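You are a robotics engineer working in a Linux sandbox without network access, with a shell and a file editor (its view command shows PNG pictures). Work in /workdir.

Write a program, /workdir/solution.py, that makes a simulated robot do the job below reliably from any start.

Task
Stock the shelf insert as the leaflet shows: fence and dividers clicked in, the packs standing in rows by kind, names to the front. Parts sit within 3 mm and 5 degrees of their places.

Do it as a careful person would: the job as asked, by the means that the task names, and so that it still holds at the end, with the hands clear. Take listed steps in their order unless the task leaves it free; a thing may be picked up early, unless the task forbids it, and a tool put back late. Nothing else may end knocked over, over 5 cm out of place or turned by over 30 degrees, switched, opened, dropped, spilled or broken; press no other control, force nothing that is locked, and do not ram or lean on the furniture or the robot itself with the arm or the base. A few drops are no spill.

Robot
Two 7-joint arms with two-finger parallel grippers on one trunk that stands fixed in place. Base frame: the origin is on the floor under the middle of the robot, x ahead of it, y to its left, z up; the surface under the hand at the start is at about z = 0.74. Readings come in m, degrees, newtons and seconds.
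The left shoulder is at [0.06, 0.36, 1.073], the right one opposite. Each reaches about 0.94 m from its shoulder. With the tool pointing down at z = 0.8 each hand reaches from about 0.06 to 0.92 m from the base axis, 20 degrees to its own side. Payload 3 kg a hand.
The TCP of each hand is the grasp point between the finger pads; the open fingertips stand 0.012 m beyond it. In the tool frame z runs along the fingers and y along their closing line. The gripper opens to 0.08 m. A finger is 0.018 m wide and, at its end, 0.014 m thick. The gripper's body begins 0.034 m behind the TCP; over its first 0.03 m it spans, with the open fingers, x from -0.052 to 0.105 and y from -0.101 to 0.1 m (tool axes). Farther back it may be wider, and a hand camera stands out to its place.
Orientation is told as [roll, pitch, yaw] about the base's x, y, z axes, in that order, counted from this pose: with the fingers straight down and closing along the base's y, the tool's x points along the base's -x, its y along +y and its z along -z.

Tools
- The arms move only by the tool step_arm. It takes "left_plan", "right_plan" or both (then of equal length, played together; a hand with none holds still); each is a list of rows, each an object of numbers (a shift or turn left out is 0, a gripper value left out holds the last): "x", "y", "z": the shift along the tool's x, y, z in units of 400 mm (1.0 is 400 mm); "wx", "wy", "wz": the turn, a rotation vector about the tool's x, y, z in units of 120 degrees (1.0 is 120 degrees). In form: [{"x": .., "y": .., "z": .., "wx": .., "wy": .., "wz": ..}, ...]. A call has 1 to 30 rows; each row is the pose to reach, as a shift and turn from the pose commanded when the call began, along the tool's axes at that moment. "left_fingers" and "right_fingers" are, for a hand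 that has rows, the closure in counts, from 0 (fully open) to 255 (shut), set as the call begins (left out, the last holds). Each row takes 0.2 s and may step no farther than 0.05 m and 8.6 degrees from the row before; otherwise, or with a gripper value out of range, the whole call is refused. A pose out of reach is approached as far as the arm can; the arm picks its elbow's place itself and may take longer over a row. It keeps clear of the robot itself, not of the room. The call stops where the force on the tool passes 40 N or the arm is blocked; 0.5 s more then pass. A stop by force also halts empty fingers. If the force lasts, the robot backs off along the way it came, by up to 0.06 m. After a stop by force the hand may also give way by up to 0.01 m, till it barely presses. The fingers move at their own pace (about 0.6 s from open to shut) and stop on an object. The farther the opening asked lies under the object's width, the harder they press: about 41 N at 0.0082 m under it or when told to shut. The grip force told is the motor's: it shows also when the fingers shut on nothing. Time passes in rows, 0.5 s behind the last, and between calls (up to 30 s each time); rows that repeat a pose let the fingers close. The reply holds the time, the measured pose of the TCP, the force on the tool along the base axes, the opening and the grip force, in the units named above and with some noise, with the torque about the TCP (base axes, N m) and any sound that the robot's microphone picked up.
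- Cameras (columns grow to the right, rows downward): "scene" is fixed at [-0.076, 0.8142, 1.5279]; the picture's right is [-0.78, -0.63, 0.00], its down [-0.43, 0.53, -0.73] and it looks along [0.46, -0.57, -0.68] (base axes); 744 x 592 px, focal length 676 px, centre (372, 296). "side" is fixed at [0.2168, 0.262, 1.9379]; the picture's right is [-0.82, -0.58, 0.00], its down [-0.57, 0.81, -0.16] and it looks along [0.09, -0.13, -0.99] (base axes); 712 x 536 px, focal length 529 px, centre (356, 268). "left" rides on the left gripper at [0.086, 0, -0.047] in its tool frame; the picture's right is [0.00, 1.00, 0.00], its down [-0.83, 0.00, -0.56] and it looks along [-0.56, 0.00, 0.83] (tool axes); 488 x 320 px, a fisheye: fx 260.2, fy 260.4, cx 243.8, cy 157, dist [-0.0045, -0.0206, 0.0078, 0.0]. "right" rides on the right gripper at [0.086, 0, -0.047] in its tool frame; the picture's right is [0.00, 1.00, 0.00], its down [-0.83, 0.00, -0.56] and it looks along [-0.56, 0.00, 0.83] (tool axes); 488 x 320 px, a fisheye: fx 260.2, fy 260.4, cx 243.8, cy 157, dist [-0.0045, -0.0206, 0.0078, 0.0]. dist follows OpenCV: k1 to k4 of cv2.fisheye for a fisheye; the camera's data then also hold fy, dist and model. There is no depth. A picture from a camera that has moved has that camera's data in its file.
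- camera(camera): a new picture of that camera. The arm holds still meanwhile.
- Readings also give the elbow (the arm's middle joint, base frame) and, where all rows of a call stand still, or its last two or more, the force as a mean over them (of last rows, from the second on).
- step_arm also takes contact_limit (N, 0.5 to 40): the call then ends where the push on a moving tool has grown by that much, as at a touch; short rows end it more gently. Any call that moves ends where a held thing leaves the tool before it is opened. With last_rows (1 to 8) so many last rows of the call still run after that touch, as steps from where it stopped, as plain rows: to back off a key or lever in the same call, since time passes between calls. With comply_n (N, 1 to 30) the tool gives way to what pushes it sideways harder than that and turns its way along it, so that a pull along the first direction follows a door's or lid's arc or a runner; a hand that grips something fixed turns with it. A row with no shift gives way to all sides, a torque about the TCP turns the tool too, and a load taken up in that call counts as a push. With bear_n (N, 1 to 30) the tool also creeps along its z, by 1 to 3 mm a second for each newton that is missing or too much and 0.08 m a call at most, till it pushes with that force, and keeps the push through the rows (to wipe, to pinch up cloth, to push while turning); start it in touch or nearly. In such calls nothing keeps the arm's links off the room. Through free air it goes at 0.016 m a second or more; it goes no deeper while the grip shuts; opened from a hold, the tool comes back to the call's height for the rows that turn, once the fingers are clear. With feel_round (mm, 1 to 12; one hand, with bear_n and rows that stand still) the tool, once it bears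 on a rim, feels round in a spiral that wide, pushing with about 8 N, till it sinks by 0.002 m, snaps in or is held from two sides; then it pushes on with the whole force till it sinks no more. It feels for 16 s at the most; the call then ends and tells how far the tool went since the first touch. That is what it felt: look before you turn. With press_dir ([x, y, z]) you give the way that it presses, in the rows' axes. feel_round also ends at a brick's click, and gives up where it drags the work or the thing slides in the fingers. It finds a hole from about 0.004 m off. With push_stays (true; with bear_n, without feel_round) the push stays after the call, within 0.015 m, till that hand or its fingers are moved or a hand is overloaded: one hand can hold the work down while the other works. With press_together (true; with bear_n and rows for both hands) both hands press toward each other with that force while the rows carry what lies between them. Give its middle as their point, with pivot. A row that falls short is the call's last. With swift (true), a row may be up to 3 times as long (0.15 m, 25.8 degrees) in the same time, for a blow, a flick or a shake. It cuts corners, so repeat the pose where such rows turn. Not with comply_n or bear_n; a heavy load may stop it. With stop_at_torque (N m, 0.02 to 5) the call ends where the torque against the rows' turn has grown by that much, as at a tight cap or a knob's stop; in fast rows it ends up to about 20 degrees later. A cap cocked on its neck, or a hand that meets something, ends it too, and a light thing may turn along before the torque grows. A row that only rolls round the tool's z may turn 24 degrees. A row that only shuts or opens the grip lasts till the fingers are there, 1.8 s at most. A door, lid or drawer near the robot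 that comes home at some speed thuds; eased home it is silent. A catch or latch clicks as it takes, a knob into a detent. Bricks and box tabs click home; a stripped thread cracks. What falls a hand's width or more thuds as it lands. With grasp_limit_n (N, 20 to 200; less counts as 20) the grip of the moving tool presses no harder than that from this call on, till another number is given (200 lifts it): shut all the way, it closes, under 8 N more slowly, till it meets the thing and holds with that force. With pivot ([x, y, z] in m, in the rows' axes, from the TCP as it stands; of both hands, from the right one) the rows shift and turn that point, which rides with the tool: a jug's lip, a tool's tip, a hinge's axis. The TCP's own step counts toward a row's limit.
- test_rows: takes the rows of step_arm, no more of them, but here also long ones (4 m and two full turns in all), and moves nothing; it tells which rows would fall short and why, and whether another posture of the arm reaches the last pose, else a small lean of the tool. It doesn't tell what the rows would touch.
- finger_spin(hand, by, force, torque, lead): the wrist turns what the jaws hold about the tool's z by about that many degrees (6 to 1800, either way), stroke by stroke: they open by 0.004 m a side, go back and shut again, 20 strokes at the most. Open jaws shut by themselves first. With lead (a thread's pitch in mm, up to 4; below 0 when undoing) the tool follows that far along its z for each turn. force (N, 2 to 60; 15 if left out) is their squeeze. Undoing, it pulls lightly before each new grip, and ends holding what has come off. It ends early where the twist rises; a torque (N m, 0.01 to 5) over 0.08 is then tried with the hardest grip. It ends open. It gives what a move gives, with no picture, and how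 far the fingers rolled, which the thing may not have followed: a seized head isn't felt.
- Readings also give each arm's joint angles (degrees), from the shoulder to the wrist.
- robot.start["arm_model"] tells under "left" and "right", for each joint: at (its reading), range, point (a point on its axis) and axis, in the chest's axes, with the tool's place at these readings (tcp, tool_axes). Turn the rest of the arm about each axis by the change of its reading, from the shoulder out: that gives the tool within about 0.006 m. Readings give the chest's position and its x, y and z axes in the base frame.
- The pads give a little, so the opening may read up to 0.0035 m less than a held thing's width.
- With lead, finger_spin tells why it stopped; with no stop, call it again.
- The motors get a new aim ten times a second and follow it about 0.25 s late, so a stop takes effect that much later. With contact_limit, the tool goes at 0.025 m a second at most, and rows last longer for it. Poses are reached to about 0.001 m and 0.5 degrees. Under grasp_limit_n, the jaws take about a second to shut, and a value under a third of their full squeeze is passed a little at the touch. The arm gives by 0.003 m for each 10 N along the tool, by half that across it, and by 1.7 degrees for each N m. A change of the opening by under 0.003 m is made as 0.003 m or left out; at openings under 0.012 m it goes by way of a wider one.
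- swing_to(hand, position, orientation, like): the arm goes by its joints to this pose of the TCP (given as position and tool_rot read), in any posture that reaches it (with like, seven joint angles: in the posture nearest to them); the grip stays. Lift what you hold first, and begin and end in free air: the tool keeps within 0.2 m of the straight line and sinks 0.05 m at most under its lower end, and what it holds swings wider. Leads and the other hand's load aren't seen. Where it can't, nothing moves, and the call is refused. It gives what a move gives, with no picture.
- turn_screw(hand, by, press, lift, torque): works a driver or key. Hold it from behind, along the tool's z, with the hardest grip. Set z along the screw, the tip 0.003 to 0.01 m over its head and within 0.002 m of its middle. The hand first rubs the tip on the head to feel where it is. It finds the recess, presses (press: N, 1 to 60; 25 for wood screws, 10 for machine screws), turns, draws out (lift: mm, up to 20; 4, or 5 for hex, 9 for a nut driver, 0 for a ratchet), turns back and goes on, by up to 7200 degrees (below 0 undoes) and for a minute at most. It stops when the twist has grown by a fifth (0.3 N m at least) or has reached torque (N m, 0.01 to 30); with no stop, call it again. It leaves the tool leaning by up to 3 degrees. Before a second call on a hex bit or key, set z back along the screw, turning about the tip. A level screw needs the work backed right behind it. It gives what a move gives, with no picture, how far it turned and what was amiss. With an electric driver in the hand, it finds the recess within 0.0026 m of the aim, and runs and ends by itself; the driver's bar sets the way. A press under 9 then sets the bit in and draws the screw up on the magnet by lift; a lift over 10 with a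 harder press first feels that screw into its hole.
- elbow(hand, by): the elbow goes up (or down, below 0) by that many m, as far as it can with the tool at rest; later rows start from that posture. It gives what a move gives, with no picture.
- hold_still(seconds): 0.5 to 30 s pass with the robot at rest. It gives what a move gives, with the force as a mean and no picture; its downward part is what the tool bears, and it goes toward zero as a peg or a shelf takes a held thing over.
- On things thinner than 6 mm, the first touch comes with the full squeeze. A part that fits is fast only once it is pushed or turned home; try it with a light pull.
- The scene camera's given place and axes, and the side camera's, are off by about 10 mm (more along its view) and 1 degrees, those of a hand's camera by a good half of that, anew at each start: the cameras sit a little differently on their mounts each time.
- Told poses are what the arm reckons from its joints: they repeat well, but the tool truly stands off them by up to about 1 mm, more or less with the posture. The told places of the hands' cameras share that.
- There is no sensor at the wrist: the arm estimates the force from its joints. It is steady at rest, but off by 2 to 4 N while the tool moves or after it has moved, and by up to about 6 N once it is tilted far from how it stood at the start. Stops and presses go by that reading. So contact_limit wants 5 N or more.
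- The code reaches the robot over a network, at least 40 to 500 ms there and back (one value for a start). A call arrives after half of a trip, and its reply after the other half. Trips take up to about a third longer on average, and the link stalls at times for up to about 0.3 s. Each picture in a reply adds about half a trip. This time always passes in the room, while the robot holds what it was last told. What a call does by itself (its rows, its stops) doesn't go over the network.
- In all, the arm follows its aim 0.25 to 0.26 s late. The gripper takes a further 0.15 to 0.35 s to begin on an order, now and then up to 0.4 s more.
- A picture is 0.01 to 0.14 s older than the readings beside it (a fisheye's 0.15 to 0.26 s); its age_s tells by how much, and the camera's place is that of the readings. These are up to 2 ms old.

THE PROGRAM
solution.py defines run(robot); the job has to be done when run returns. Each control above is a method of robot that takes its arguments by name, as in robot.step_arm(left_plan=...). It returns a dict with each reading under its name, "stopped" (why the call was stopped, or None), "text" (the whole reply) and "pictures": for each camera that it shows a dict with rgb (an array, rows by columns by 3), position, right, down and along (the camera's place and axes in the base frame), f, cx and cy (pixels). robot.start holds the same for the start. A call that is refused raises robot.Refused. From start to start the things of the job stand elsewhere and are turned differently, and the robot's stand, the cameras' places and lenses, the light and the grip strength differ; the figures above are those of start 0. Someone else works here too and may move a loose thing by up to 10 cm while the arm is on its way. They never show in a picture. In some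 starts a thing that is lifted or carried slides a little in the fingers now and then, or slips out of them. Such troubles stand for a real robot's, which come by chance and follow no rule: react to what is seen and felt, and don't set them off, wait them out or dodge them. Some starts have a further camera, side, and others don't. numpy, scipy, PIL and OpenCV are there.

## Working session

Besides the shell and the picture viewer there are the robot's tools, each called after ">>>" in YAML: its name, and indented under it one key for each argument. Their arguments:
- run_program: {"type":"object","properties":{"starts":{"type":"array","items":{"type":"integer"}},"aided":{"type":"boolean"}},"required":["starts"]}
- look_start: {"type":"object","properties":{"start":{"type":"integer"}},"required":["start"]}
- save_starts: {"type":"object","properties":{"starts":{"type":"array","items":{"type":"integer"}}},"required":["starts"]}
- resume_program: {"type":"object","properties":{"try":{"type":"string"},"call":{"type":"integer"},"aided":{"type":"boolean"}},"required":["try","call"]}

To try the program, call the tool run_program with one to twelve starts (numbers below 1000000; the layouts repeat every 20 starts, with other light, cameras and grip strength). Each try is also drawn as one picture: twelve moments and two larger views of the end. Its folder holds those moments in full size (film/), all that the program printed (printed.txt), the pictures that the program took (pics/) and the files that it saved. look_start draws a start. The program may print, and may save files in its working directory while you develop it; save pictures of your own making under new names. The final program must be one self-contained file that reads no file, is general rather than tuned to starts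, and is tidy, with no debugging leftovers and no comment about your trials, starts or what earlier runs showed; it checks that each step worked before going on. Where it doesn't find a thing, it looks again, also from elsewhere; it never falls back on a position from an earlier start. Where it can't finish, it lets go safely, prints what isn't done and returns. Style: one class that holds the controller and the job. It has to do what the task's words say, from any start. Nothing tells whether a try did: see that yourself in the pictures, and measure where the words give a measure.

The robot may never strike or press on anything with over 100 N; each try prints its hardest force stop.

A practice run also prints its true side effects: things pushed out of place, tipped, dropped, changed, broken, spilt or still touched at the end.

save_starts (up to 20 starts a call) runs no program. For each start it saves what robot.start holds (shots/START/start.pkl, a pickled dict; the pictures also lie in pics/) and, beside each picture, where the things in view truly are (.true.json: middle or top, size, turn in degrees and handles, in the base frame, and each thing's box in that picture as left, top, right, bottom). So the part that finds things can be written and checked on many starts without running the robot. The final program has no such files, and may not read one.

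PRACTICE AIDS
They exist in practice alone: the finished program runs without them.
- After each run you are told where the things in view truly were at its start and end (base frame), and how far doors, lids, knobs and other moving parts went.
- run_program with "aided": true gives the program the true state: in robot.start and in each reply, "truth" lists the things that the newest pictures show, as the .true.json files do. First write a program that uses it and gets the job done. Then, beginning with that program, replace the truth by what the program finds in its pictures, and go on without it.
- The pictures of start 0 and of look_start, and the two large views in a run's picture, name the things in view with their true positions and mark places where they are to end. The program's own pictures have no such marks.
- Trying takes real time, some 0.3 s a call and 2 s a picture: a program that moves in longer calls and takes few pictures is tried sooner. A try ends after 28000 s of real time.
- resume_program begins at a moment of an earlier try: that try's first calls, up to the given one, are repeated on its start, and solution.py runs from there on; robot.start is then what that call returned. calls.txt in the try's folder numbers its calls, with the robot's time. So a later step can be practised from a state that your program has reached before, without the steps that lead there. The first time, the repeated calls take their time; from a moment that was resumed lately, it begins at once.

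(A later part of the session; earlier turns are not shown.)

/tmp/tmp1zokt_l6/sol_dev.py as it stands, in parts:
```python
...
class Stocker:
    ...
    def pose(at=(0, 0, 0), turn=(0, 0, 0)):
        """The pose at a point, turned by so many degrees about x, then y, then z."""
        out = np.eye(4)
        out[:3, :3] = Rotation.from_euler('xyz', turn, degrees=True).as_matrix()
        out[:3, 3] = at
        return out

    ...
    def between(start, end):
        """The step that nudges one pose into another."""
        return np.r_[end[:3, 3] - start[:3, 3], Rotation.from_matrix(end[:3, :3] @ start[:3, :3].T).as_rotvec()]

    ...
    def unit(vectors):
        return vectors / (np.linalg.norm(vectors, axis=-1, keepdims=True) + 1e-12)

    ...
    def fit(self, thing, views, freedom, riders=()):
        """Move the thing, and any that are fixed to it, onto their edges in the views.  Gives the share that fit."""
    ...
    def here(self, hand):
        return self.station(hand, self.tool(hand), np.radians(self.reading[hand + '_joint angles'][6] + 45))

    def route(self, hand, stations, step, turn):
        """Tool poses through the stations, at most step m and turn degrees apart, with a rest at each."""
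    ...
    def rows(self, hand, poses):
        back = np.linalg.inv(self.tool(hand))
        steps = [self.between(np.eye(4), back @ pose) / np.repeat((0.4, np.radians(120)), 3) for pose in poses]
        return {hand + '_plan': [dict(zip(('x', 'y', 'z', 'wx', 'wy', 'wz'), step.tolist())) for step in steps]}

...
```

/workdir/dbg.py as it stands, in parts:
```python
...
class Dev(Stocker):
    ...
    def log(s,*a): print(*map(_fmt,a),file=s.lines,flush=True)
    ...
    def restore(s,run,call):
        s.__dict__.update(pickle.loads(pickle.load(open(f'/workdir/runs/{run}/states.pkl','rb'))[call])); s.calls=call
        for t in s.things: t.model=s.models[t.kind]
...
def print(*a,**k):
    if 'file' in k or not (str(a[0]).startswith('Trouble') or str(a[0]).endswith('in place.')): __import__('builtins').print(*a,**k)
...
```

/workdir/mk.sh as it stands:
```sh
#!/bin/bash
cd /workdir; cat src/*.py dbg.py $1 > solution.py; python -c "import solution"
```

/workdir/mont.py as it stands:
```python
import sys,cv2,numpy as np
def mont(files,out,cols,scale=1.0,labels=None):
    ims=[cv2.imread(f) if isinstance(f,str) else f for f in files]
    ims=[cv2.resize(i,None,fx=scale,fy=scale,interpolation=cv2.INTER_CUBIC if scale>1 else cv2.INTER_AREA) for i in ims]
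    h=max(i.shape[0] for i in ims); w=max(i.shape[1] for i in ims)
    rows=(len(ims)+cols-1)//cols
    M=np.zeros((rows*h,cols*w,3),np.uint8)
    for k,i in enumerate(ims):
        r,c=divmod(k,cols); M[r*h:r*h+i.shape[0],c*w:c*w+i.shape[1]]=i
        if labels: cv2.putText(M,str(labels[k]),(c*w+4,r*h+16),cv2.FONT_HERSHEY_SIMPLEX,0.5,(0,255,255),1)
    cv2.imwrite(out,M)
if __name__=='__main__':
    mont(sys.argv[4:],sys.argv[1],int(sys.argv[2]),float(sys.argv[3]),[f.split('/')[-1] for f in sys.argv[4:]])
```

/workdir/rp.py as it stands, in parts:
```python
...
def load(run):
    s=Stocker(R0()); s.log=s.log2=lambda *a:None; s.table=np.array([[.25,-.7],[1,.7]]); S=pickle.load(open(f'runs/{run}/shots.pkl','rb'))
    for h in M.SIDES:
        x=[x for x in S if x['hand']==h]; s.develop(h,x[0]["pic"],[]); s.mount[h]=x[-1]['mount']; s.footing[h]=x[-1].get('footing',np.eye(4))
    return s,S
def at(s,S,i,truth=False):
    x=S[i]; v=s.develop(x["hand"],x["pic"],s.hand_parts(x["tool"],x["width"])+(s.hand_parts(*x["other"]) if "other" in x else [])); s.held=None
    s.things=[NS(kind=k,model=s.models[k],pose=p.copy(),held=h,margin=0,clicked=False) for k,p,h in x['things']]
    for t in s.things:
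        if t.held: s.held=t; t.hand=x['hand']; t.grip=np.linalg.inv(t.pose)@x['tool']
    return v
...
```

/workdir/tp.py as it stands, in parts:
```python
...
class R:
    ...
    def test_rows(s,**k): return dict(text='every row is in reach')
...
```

View /workdir/runs/018_start2002/film.png

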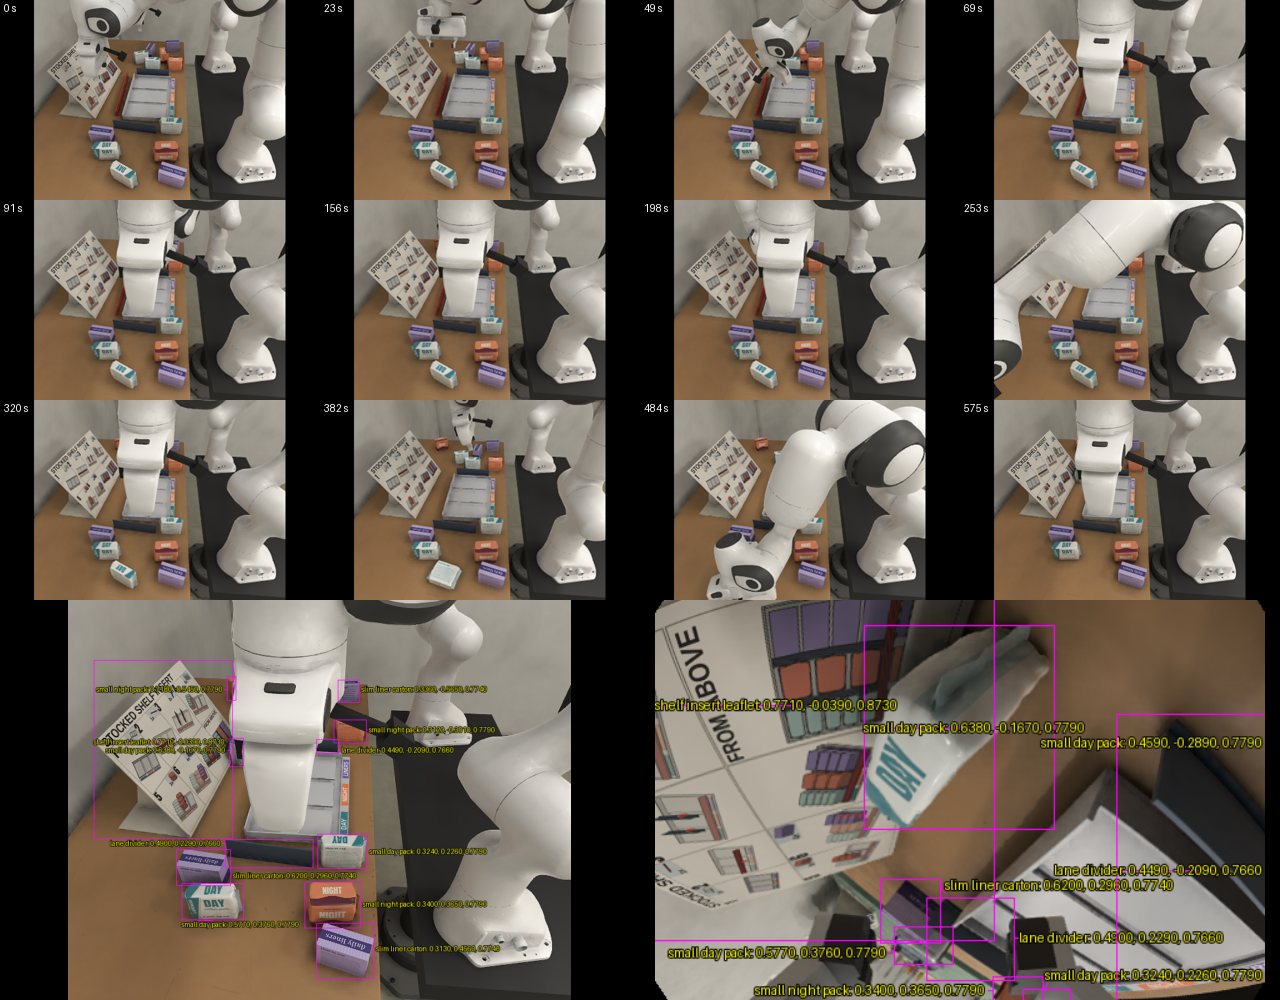

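```bash
cd /workdir && ls runs/018_start2002 runs/018_start2002/film | head -40; sed -n 300,318p runs/018_start2002/calls.txt; python - <<'E'
import pickle
print(sorted(pickle.load(open('runs/018_start2002/states.pkl','rb'))))
E
grep -h -c slipped runs/01[0-8]*/log.txt | paste -sd' '; for f in runs/01[3-8]*/log.txt; do grep -q slipped $f && { echo $f; grep -B3 slipped $f | grep -E '^(took|TROUBLE|plan|down|touch)' | cut -c1-60 | paste -sd'|' | cut -c1-400; }; done
```

```text
runs/018_start2002:
calls.txt
film
film.png
log.txt
pics
printed.txt
shots.pkl
solution.py
states.pkl

runs/018_start2002/film:
00_0s.png
01_23s.png
02_49s.png
03_69s.png
04_91s.png
05_156s.png
06_198s.png
07_253s.png
08_320s.png
09_382s.png
10_484s.png
11_575s.png
300 545.2 s step_arm
301 546.6 s step_arm
302 552.6 s step_arm
303 553.9 s step_arm
304 554.7 s step_arm
305 555.5 s test_rows
306 555.6 s test_rows
307 555.8 s test_rows
308 556.0 s test_rows
309 556.8 s test_rows
310 556.9 s test_rows
311 557.1 s test_rows
312 557.2 s test_rows
313 558.0 s test_rows
314 558.1 s test_rows
315 561.2 s step_arm
316 562.0 s step_arm
317 562.8 s step_arm
318 563.5 s test_rows
[98, 114, 142, 197, 239, 274]
0 0 0 1 0 0 0 0 0 0 0 0 0 0 1 0 1 0 0 0 0 1 0 0 0 0 0 0 2 0 5 3
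runs/014_start52/log.txt
plan right -0.23 0 1 [0 0 0.027] [0 0 -1] [0.453 -0.107 0.80|TROUBLE RuntimeError: the divider slipped out of the fingers
runs/014_start54/log.txt
plan right -0.24 0 1 [0 0 0.022] [-0.03 -0.06 -1] [0.452 -0.|TROUBLE RuntimeError: the divider slipped out of the fingers
runs/016_start60/log.txt
plan right -0.24 0 0.004 0.011 [0 0 0.027] [0 0 -1] [(0 0 -1|TROUBLE the divider slipped out of the fingers 195.9 pic 39
runs/018_start2002/log.txt
took 0.0035|TROUBLE the fence slipped out of the fingers 238.6 pic 43|took 0.0345|TROUBLE the day slipped out of the fingers 337 pic 64
runs/018_start80/log.txt
plan left -0.28 0 0.004 0.011 [0 0 0.019] [0 0 -1] [(0 0 -1)|took 0.0034|TROUBLE the fence slipped out of the fingers 155.4 pic 33|touch -0.003 0 0.0164 (1.4 1.2 3.1) err[-2.4 2.7 10.4 0.1]|TROUBLE the divider does not click in 465.3 pic 60|TROUBLE the divider slipped out of the fingers 477.7 pic 60|took 0.0343|TROUBLE the day slipped out of the fingers 669.4 pic 82|plan left -0.18 0 0.055 0.02 [0
runs/018_start84/log.txt
took 0.0343|TROUBLE the day slipped out of the fingers 369 pic 56|plan right 0.2 0 0.034 0.01 [0 0 0.041] [0 0 -1] [(-0.174 0 |took 0.0341|TROUBLE the day slipped out of the fingers 636.5 pic 80|took 0.0456|TROUBLE the liner slipped out of the fingers 1034 pic 117
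```

```bash
cd /workdir && cat > xe.py <<'E'
def experiment(s):
    s.restore('018_start2002',274); r=s.reading
    print(r['right_joint angles'], r['right_position'], r['right_tool_rot'], r['right_elbow'])
    t=[t for t in s.things if t.kind=='day' and t.pose[2,2]<.9][0]; s.things.remove(t)
    goal=s.pose((.515,-.631,.815)); z=s.unit(np.array((.612,.354,-.707))); 
    for up in (0,.03):
        a=s.here('right'); b=a.copy(); b[1]-=.3; b[2]+=up
        poses=s.route('right',[a,b],.03,6)
        print(s.robot.test_rows(**s.rows('right',poses))['text'][:500])
    rep=s.robot.step_arm(**s.rows('right',poses)); print(rep['stopped'],rep['text'][:900])
E
./mk.sh xe.py
```

```text
(no output)
```

>>> resume_program:
  try: "018_start2002"
  call: 303

```text
start 2002: the program ran to its end; ended at 555 s after 3 calls; force stops 0; side effects: fence on the floor; small day is still touched; picture: runs/019_start2002/film.png
truly, at the start (base frame, m): small day pack middle [0.324, 0.226, 0.779], turned 2.0 degrees; slim liner carton middle [0.62, 0.296, 0.774], turned -6.0 degrees; small night pack middle [0.34, 0.365, 0.779], turned -174.0 degrees; small day pack middle [0.577, 0.376, 0.779], turned -174.0 degrees; slim liner carton middle [0.313, 0.456, 0.774], turned -15.0 degrees; small day pack middle [0.488, 0.47, 0.779], turned -25.0 degrees; small night pack middle [0.312, -0.301, 0.779], turned 0.0 degrees; small day pack middle [0.459, -0.289, 0.779], turned 5.0 degrees; slim liner carton middle [0.336, -0.565, 0.774], turned 9.0 degrees; small day pack middle [0.542, -0.367, 0.779], turned 22.0 degrees; small night pack middle [0.391, -0.401, 0.779], turned -81.0 degrees; slim liner carton middle [0.491, -0.473, 0.774], turned 80.0 degrees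; front fence middle [0.6, -0.019, 0.758], turned -89.0 degrees; lane divider middle [0.49, 0.229, 0.766], turned -95.0 degrees; lane divider middle [0.449, -0.209, 0.766], turned -92.0 degrees; shelf insert leaflet middle [0.771, -0.039, 0.873], turned -95.0 degrees
truly, at the end (base frame, m): small day pack middle [0.324, 0.226, 0.779], turned 2.0 degrees; slim liner carton middle [0.62, 0.296, 0.774], turned -6.0 degrees; small night pack middle [0.34, 0.365, 0.779], turned -174.0 degrees; small day pack middle [0.577, 0.376, 0.779], turned -174.0 degrees; slim liner carton middle [0.313, 0.456, 0.774], turned -15.0 degrees; small day pack middle [0.562, -0.063, 1.033], turned -120.0 degrees; small night pack middle [0.312, -0.301, 0.779], turned 0.0 degrees; small day pack middle [0.459, -0.289, 0.779], turned 5.0 degrees; slim liner carton middle [0.336, -0.565, 0.774], turned 9.0 degrees; small day pack middle [0.542, -0.367, 0.779], turned 22.0 degrees; small night pack middle [0.718, -0.545, 0.779], turned -149.0 degrees; slim liner carton middle [0.439, -0.463, 0.774], turned 80.0 degrees; front fence middle [0.599, 1.169, 0.005], turned 1.0 degrees; lane divider middle [0.49, 0.229, 0.766], turned -95.0 degrees; lane divider middle [0.449, -0.209, 0.766], turned -92.0 degrees; shelf insert middle [0.434, 0.0, 0.761], turned -90.0 degrees
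[-53.5, -37.3, 90.2, 155.4, 5.1, -32.7, -49.8] [0.5129, -0.0666, 1.0522] [-66.2, -1.1, 102.6] [0.012, -0.157, 1.324]
right hand would fall short: row 1, 2, 3, 4, 5, 6, 7 (row 1: joint 6 at its end (1 is at the shoulder); short by 0.022 m and 2.0 degrees; another posture of the arm reaches the last pose)
right hand would fall short: row 1, 2, 3, 4, 5, 6, 7 (row 1: joint 6 at its end (1 is at the shoulder); short by 0.02 m and 2.0 degrees; another posture of the arm reaches the last pose)
None time: 555.1
left_position: [0.3823, 0.5012, 1.1984]
left_tool_rot: [-0.3, -0.1, -0.4]
left_force: [0.5, -1.9, 1.1]
left_moment: [0.28, 0.16, 0.05]
left_width: 0.08
left_gripper_force: 0.0
left_joint angles: [-24.1, -37.5, 0.2, 135.1, 0.4, 82.5, -24.4]
left_elbow: [-0.056, 0.308, 1.374]
right_position: [0.5161, -0.0739, 1.053]
right_tool_rot: [-65.9, -2.0, 101.9]
right_force: [-0.9, 1.0, 0.8]
right_moment: [-0.04, 0.07, -0.05]
right_width: 0.0345
right_gripper_force: 33.5
right_joint angles: [-53.9, -36.3, 89.7, 155.6, 4.7, -32.7, -49.7]
right_elbow: [0.0169, -0.1599, 1.328]
right hand out of reach, approached as far as the arm can: row 1 (row 1: joint 6 at its end (1 is at the shoulder); short by 0.02 m and 2.0 degrees)
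right joints allow a turn about the tool's z of: [180.0, -180.0]
chest position: [-0.0003, -0.0002, 1.073]
chest axes: [[1.0, 0.0, 0.0001], [0.0, 1.0, 0.0001], [-0.0001,
```

```bash
cd /workdir && cat > b5.py <<'E'
from rp import *
import itertools
for run in sys.argv[1:]:
    s,S=load(run)
    i0=next(i for i,x in enumerate(S) if x['things'])
    V=[at(s,S,i) for i in range(i0)]; at(s,S,i0); ins=s.insert; P0=ins.pose.copy()
    L=[v for v in V if v.hand=='left'][8:]; R=[v for v in V if v.hand=='right'][8:]
    def f(vs):
        ins.pose=P0.copy(); sh=s.fit(ins,vs,M.LEVEL); return np.r_[s.between(P0,ins.pose)[[0,1,5]]*(1000,1000,57.3),sh].round(2)
    print(run,len(L),len(R),'all',f(L+R),'even',f(L[::2]+R[::2]),'odd',f(L[1::2]+R[1::2]),'L',f(L),'R',f(R))
    print('   singles',np.abs([f([v])[:3] for v in L+R]).max(0))
    if len(S)>120 and int(run.split('start')[1])<2000:
        n=len(S); Vs=[at(s,S,i) for i in range(n)]
        last=[i for i in range(n-40,n)]
        for a in range(n-30,n-8,3):
            at(s,S,a+8); ins=s.insert; ins.pose=P0.copy() if run.endswith('84') else ins.pose; sh=s.fit(ins,Vs[a:a+9],M.LEVEL); print('   late',a,np.r_[s.between(P0,ins.pose)[[0,1,5]]*(1000,1000,57.3),sh].round(2))
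E
OMP_NUM_THREADS=1 python b5.py 018_start84 018_start80 018_start2001 018_start2002 018_start2003
```

```text
018_start84 7 7 all [-0.02  0.04  0.    0.94] even [-0.11  0.09  0.01  0.95] odd [ 0.27 -0.04  0.01  0.99] L [0.   0.08 0.01 0.93] R [-0.05 -0.   -0.    0.94]
   singles [1.24 0.49 0.13]
   late 117 [ 0.28 -1.74  0.05  0.89]
   late 120 [-0.11 -0.84  0.1   0.8 ]
   late 123 [0.27 0.36 0.04 0.68]
   late 126 [ 0.38  0.38 -0.03  0.65]
   late 129 [0.39 0.09 0.04 0.8 ]
   late 132 [ 0.26 -0.05  0.02  0.9 ]
   late 135 [ 0.1  -0.01  0.02  0.91]
   late 138 [0.08 0.12 0.05 0.88]
018_start80 7 7 all [-0.03  0.05  0.    0.96] even [-0.19  0.06  0.01  0.96] odd [ 0.32  0.06 -0.04  0.99] L [-0.1   0.04  0.02  0.93] R [ 0.03  0.06 -0.01  0.98]
   singles [1.3  0.87 0.16]
   late 138 [-2.98  4.04  0.8   0.91]
   late 141 [-2.79  3.8   0.75  0.93]
   late 144 [-2.63  3.87  0.84  0.9 ]
   late 147 [-2.65  3.96  0.86  0.89]
   late 150 [-2.69  4.21  0.89  0.87]
   late 153 [-2.66  4.6   0.87  0.86]
   late 156 [-2.35  4.68  0.9   0.87]
   late 159 [-2.36  4.91  0.9   0.89]
018_start2001 7 7 all [-0.04 -0.01 -0.    0.96] even [-0.16 -0.09  0.01  0.97] odd [ 0.27  0.06 -0.02  1.  ] L [-0.01  0.01 -0.    0.94] R [-0.07 -0.03  0.01  0.98]
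   singles [1.34 0.79 0.1 ]
018_start2002 7 7 all [ 0.01  0.05 -0.02  0.98] even [-0.12 -0.07 -0.06  0.97] odd [0.19 0.18 0.03 1.  ] L [-0.02  0.06 -0.02  0.98] R [ 0.03  0.05 -0.01  0.99]
   singles [0.7  1.54 0.3 ]
018_start2003 7 7 all [-0.01 -0.   -0.01  0.98] even [-0.13  0.07 -0.02  0.96] odd [ 0.21 -0.1   0.02  1.  ] L [-0.05 -0.02  0.01  0.97] R [ 0.02  0.   -0.02  0.98]
   singles [1.01 0.64 0.14]
```

```bash
cd /workdir && for f in runs/01[4-8]*/log.txt; do grep -q '^touch' $f && { echo -n "${f:5:12}: "; grep -E '^(touch|press|== (fence|divider))' $f | awk '/^==/{printf " |%s",substr($2,1,1)} /^touch/{printf " (%s,%s)%.1f",$2*1000,$3*1000,$4*1000} /^press/{printf "%s",($5=="True"?"!":"-")}'; echo; }; done | cut -c1-330; grep -E '^touch' runs/018_start80/log.txt | head -8
```

```text
014_start41/:  |f (0,0)11.6 (1.5,0)10.7 (-1.5,0)1.1! |d |d |d |d |d |d |d |d |d |d |d |d |d |d |d |d |d |d |d |d |d |d |d
014_start42/:  |f (0,0)1.6! |d |d (0,0)1.4! |d (0,0)0.9!
014_start43/:  |f (0,0)1.2! |d |d |d |d |d |d |d |d |d |d |d |d |d |d |d |d |d |d |d |d |d |d |d
014_start44/:  |f |f (0,0)12.3 (1.5,0)12.4 (-1.5,0)12.2 (0,1.5)12.5 (0,-1.5)12.3 (3,0)12.2 (-3,0)12.3
014_start45/:  |f (0,0)10.2 (1.5,0)10.0 (-1.5,0)1.4! |d (0,0)1.2! |d (0,0)0.5!
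014_start46/:  |f (0,0)4.1 (1.5,0)20.6 (-1.5,0)4.0 (0,1.5)6.1 (0,-1.5)4.0 (3,0)13.5 (-3,0)18.1
014_start49/:  |f (0,0)9.2 (1.5,0)10.5 (-1.5,0)2.2! |d |d |d |d |d |d |d |d |d |d |d |d |d |d |d |d |d |d |d |d |d |d |d
014_start52/:  |f (0,0)1.2! |d |d |d |d |d |d |d |d |d |d |d |d |d |d |d |d |d |d |d (0,0)1.0! |d |d |d |d
014_start53/:  |f (0,0)1.8! |d |d |d (0,0)1.3! |d (0,0)1.6!
014_start54/:  |f (0,0)0.8! |d |d |d |d |d (0,0)8.7 (1.5,0)1.1! |d |d |d |d |d |d |d |d |d |d |f (0,0)13.2 (1.5,0)11.3 (-1.5,0)1.4! |d |f (0,0)11.3 (1.5,0)10.4 (-1.5,0)11.3 (0,1.5)12.6 (0,-1.5)11.0 (3,0)3.1 (-3,0)11.2
014_start55/:  |f (0,0)0.9! |d (0,0)2.3! |d (0,0)1.1! |f |f
014_start57/:  |f (0,0)1.2! |d |d |d (0,0)1.2! |d |d |d |d |d |d |d |d |d |d |d |d |d |d |d |d |d |d |d |d
016_start60/:  |f (0,0)13.5 (1.5,0)10.5 (-1.5,0)0.7! |d
016_start64/:  |f (0,0)1.9! |d (0,0)1.2! |d (0,0)1.0!
016_start68/:  |f (0,0)1.0! |d (0,0)1.5! |d (0,0)29.6 (1.5,0)26.3 (-1.5,0)20.5 (0,1.5)19.1 (0,-1.5)18.8 (3,0)17.9 (-3,0)19.1 |d (0,0)0.9!
016_start73/:  |f (0,0)8.0- (1.5,0)8.5- (-1.5,0)0.8! |d (0,0)1.3! |d (0,0)2.0!
018_start80/:  |f |f (0,0)16.8 (1.5,0)10.8 (-1.5,0)10.0 (0,1.5)10.6 (0,-1.5)11.0 (3,0)11.0 (-3,0)1.2! |d (0,0)1.4! |d |d |d (0,0)10.0 (1.5,0)13.8 (-1.5,0)15.6 (0,1.5)11.9 (0,-1.5)16.6 (3,0)36.8 (-3,0)16.4 |d (0,0)1.0!
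018_start84/:  |f (0,0)1.5! |d (0,0)0.7! |d (0,0)4.2!
touch 0 0 0.0168 (0.2 2 0.5) err[0.6 -1.5 -0.2 0.2]tilt3
touch 0.0015 0 0.0108 (-0.2 -2.4 4.3) err[0.7 -2 -0.2 -0.1]tilt4
touch -0.0015 0 0.01 (0.5 0.5 2.3) err[0.6 -1.9 0 -0.1]tilt4
touch 0 0.0015 0.0106 (1.6 1.4 2.5) err[1.3 -1.8 -0.4 0]tilt4
touch 0 -0.0015 0.011 (1.9 0.8 1.6) err[0.9 -2.4 0 0]tilt4
touch 0.003 0 0.011 (3.1 0 2.9) err[0.7 -1.7 0 0]tilt4
touch -0.003 0 0.0012 (0.2 0 1.7) err[0.7 -1.8 0.2 -0.2]
touch 0 0 0.0014 (0.3 0.2 3.5) err[1 -0.3 0.4 -0.1]
```

```bash
cd /workdir && cat > b6.py <<'E'
from rp import *
import re
for run in sorted(glob.glob('runs/01[4-8]_*')):
    try: L=open(run+'/log.txt').read().split('\n')
    except: continue
    i=next((i for i,l in enumerate(L) if l.startswith('== fence')),None)
    if i is None or 'start200' in run: continue
    cal=[l.split('err')[-1] for l in L if l.startswith('calibrated')]
    blk=L[i:i+25]; pl=next((l.split()[1] for l in blk if l.startswith('plan')),''); 
    ex=[l.split('err')[-1] for l in blk if l.startswith('examine fence')][:2]
    hv=next((l.split('err')[-1][:22] for l in blk if l.startswith('hover')),''); t=next((l.split()[3] for l in blk if l.startswith('touch')),'')
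    he=next((l.split('err')[-1][:22] for l in blk if l.startswith(('held','touch'))),'')
    S=pickle.load(open(run+'/shots.pkl','rb')); x=next((x for x in S if any(h and k=='fence' for k,p,h in x['things'])),None)
    d=''
    if x: p=next(p for k,p,h in x['things'] if h); d=f"fx.y={p[1,0]:.0f} toolx.y={x['tool'][1,0]:.0f}"
    print(run[5:],pl,'cal',cal,'ex',ex[-1:],'hov',hv,'held',he,t,d)
E
OMP_NUM_THREADS=1 python b6.py | cut -c1-220
```

```text
014_start41 right cal ['[2.5 -0.6 0 -0]'] ex ['[2.1 -1.1 0 0.6]'] hov [1.3 -1.2 0 0.3] held [-2 -1.1 0.1 -0.1]tilt 0.0116 fx.y=1 toolx.y=-1
014_start42 left cal ['[1.1 -0.1 0 0]'] ex ['[-0.9 -1.1 0 0.6]'] hov [-1.1 -1.1 0 0.4] held [-0.5 -0.6 0.1 -0.1] 0.0016 fx.y=1 toolx.y=1
014_start43 right cal ['[-0.1 -0.5 0 0.1]'] ex ['[-0.8 -1.3 0 0.4]'] hov [-1 -1.1 0 0.2] held [0.5 -0.7 0.2 0.3] 0.0012 fx.y=1 toolx.y=-1
014_start44 right cal ['[-0.1 -1.1 0 -0.1]'] ex ['[-0.4 -0.8 0 -0.4]'] hov [-0.2 -0.8 0 -0.2] held [-0.2 1.2 -0.7 0.1]til 0.0123 fx.y=-1 toolx.y=1
014_start45 left cal ['[-0.6 1.2 0 0.1]'] ex ['[-0.4 -0.4 0 0.2]'] hov [-0.7 -0.3 0 0.1] held [0.2 -0.9 -1.1 0.2] 0.0102 fx.y=1 toolx.y=1
014_start46 left cal ['[0.9 -1.1 0 -0]'] ex ['[0.8 -0.1 0 -0.2]'] hov [0 -2.1 0 -0.4] held [0.1 -0.1 2.7 0.1] 0.0041 fx.y=-1 toolx.y=1
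014_start49 left cal ['[1.2 0.6 0 0.1]'] ex ['[1.3 0.4 0 -0.5]'] hov [-0 0.5 0 -0.3] held [-1 0.6 0.1 0.3] 0.0092 fx.y=-1 toolx.y=1
014_start52 left cal ['[0.5 0.4 0 0]'] ex ['[-1.2 0.7 0 -0.2]'] hov [-1 0.9 0 -0.3] held [-0.4 0.7 0.3 0.2] 0.0012 fx.y=1 toolx.y=1
014_start53 left cal ['[-0.2 0.1 0 0.1]'] ex ['[0.8 0.8 0 0.5]'] hov [0.1 0.8 0 0.4] held [-0.4 -0 0.3 0.1]tilt1 0.0018 fx.y=-1 toolx.y=1
014_start54 right cal ['[1.3 0.1 0 0.1]'] ex ['[-0.6 -3 0 0.1]'] hov [0.8 0.2 0 -0.1] held [-1.3 0.5 -1 0.2]tilt1 0.0008 fx.y=-1 toolx.y=-1
014_start55 left cal ['[-1.1 0.7 0 0.1]'] ex ['[-1 0.1 0 0.1]'] hov [-0.4 0.2 0 0.1] held [0.5 -0.9 -0.2 0.1] 0.0009 fx.y=1 toolx.y=1
014_start57 right cal ['[-0.2 -0.3 0 0]'] ex ['[0.5 -0.4 0 -0.6]'] hov [-0.4 -0.3 0 -0.6] held [0.3 -0.3 0.3 -0.1]til 0.0012 fx.y=-1 toolx.y=-1
016_start60 left cal ['[-0.1 0.3 0 -0]'] ex ['[0.8 -1.9 0 0.3]'] hov [0.9 -1.9 0 0.4] [0.1  held [0.9 -1.8 -0.2 -0.1] 0.0135 fx.y=1 toolx.y=1
016_start64 right cal ['[-0.7 -0.4 0 -0.1]'] ex ['[-1.6 -0.9 0 -0.3]'] hov [-1.4 -1 0 -0.3] [0.2  held [0.7 -0.8 0.6 0] 0.0019 fx.y=1 toolx.y=-1
016_start68 right cal ['[-0.3 1.4 0 0.1]'] ex ['[-0.1 2 0 -0.1]'] hov [-0.7 1.6 0 -0.1] [-0. held [-0.6 0.2 -0.5 0.2] 0.001 fx.y=-1 toolx.y=-1
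016_start73 left cal ['[-0.2 0.9 0 0]'] ex ['[-0.4 2 0 0.5]'] hov [-0.2 2 0 0.4] [0.1 0  held [0.2 1.7 -0.2 -0.1] 0.008 fx.y=-1 toolx.y=1
018_start80 left cal ['[-0.4 0.6 0 0.1]', '[-0.4 -0.3 0 0.1]'] ex ['[-0.3 -1.2 0 0.6]'] hov [-0 -0.3 0 0.6] [0.3 0 held [0.5 -1 0.1 0.1] 0.0168 fx.y=1 toolx.y=-1
018_start84 right cal ['[0.1 -0 0 -0]', '[-1 0.9 0 -0]'] ex ['[-1.6 0.5 0 -0.1]'] hov [-1.4 0.4 0 -0.2] [0.2 held [0.7 -0.8 0.1 0] 0.0015 fx.y=1 toolx.y=-1
```

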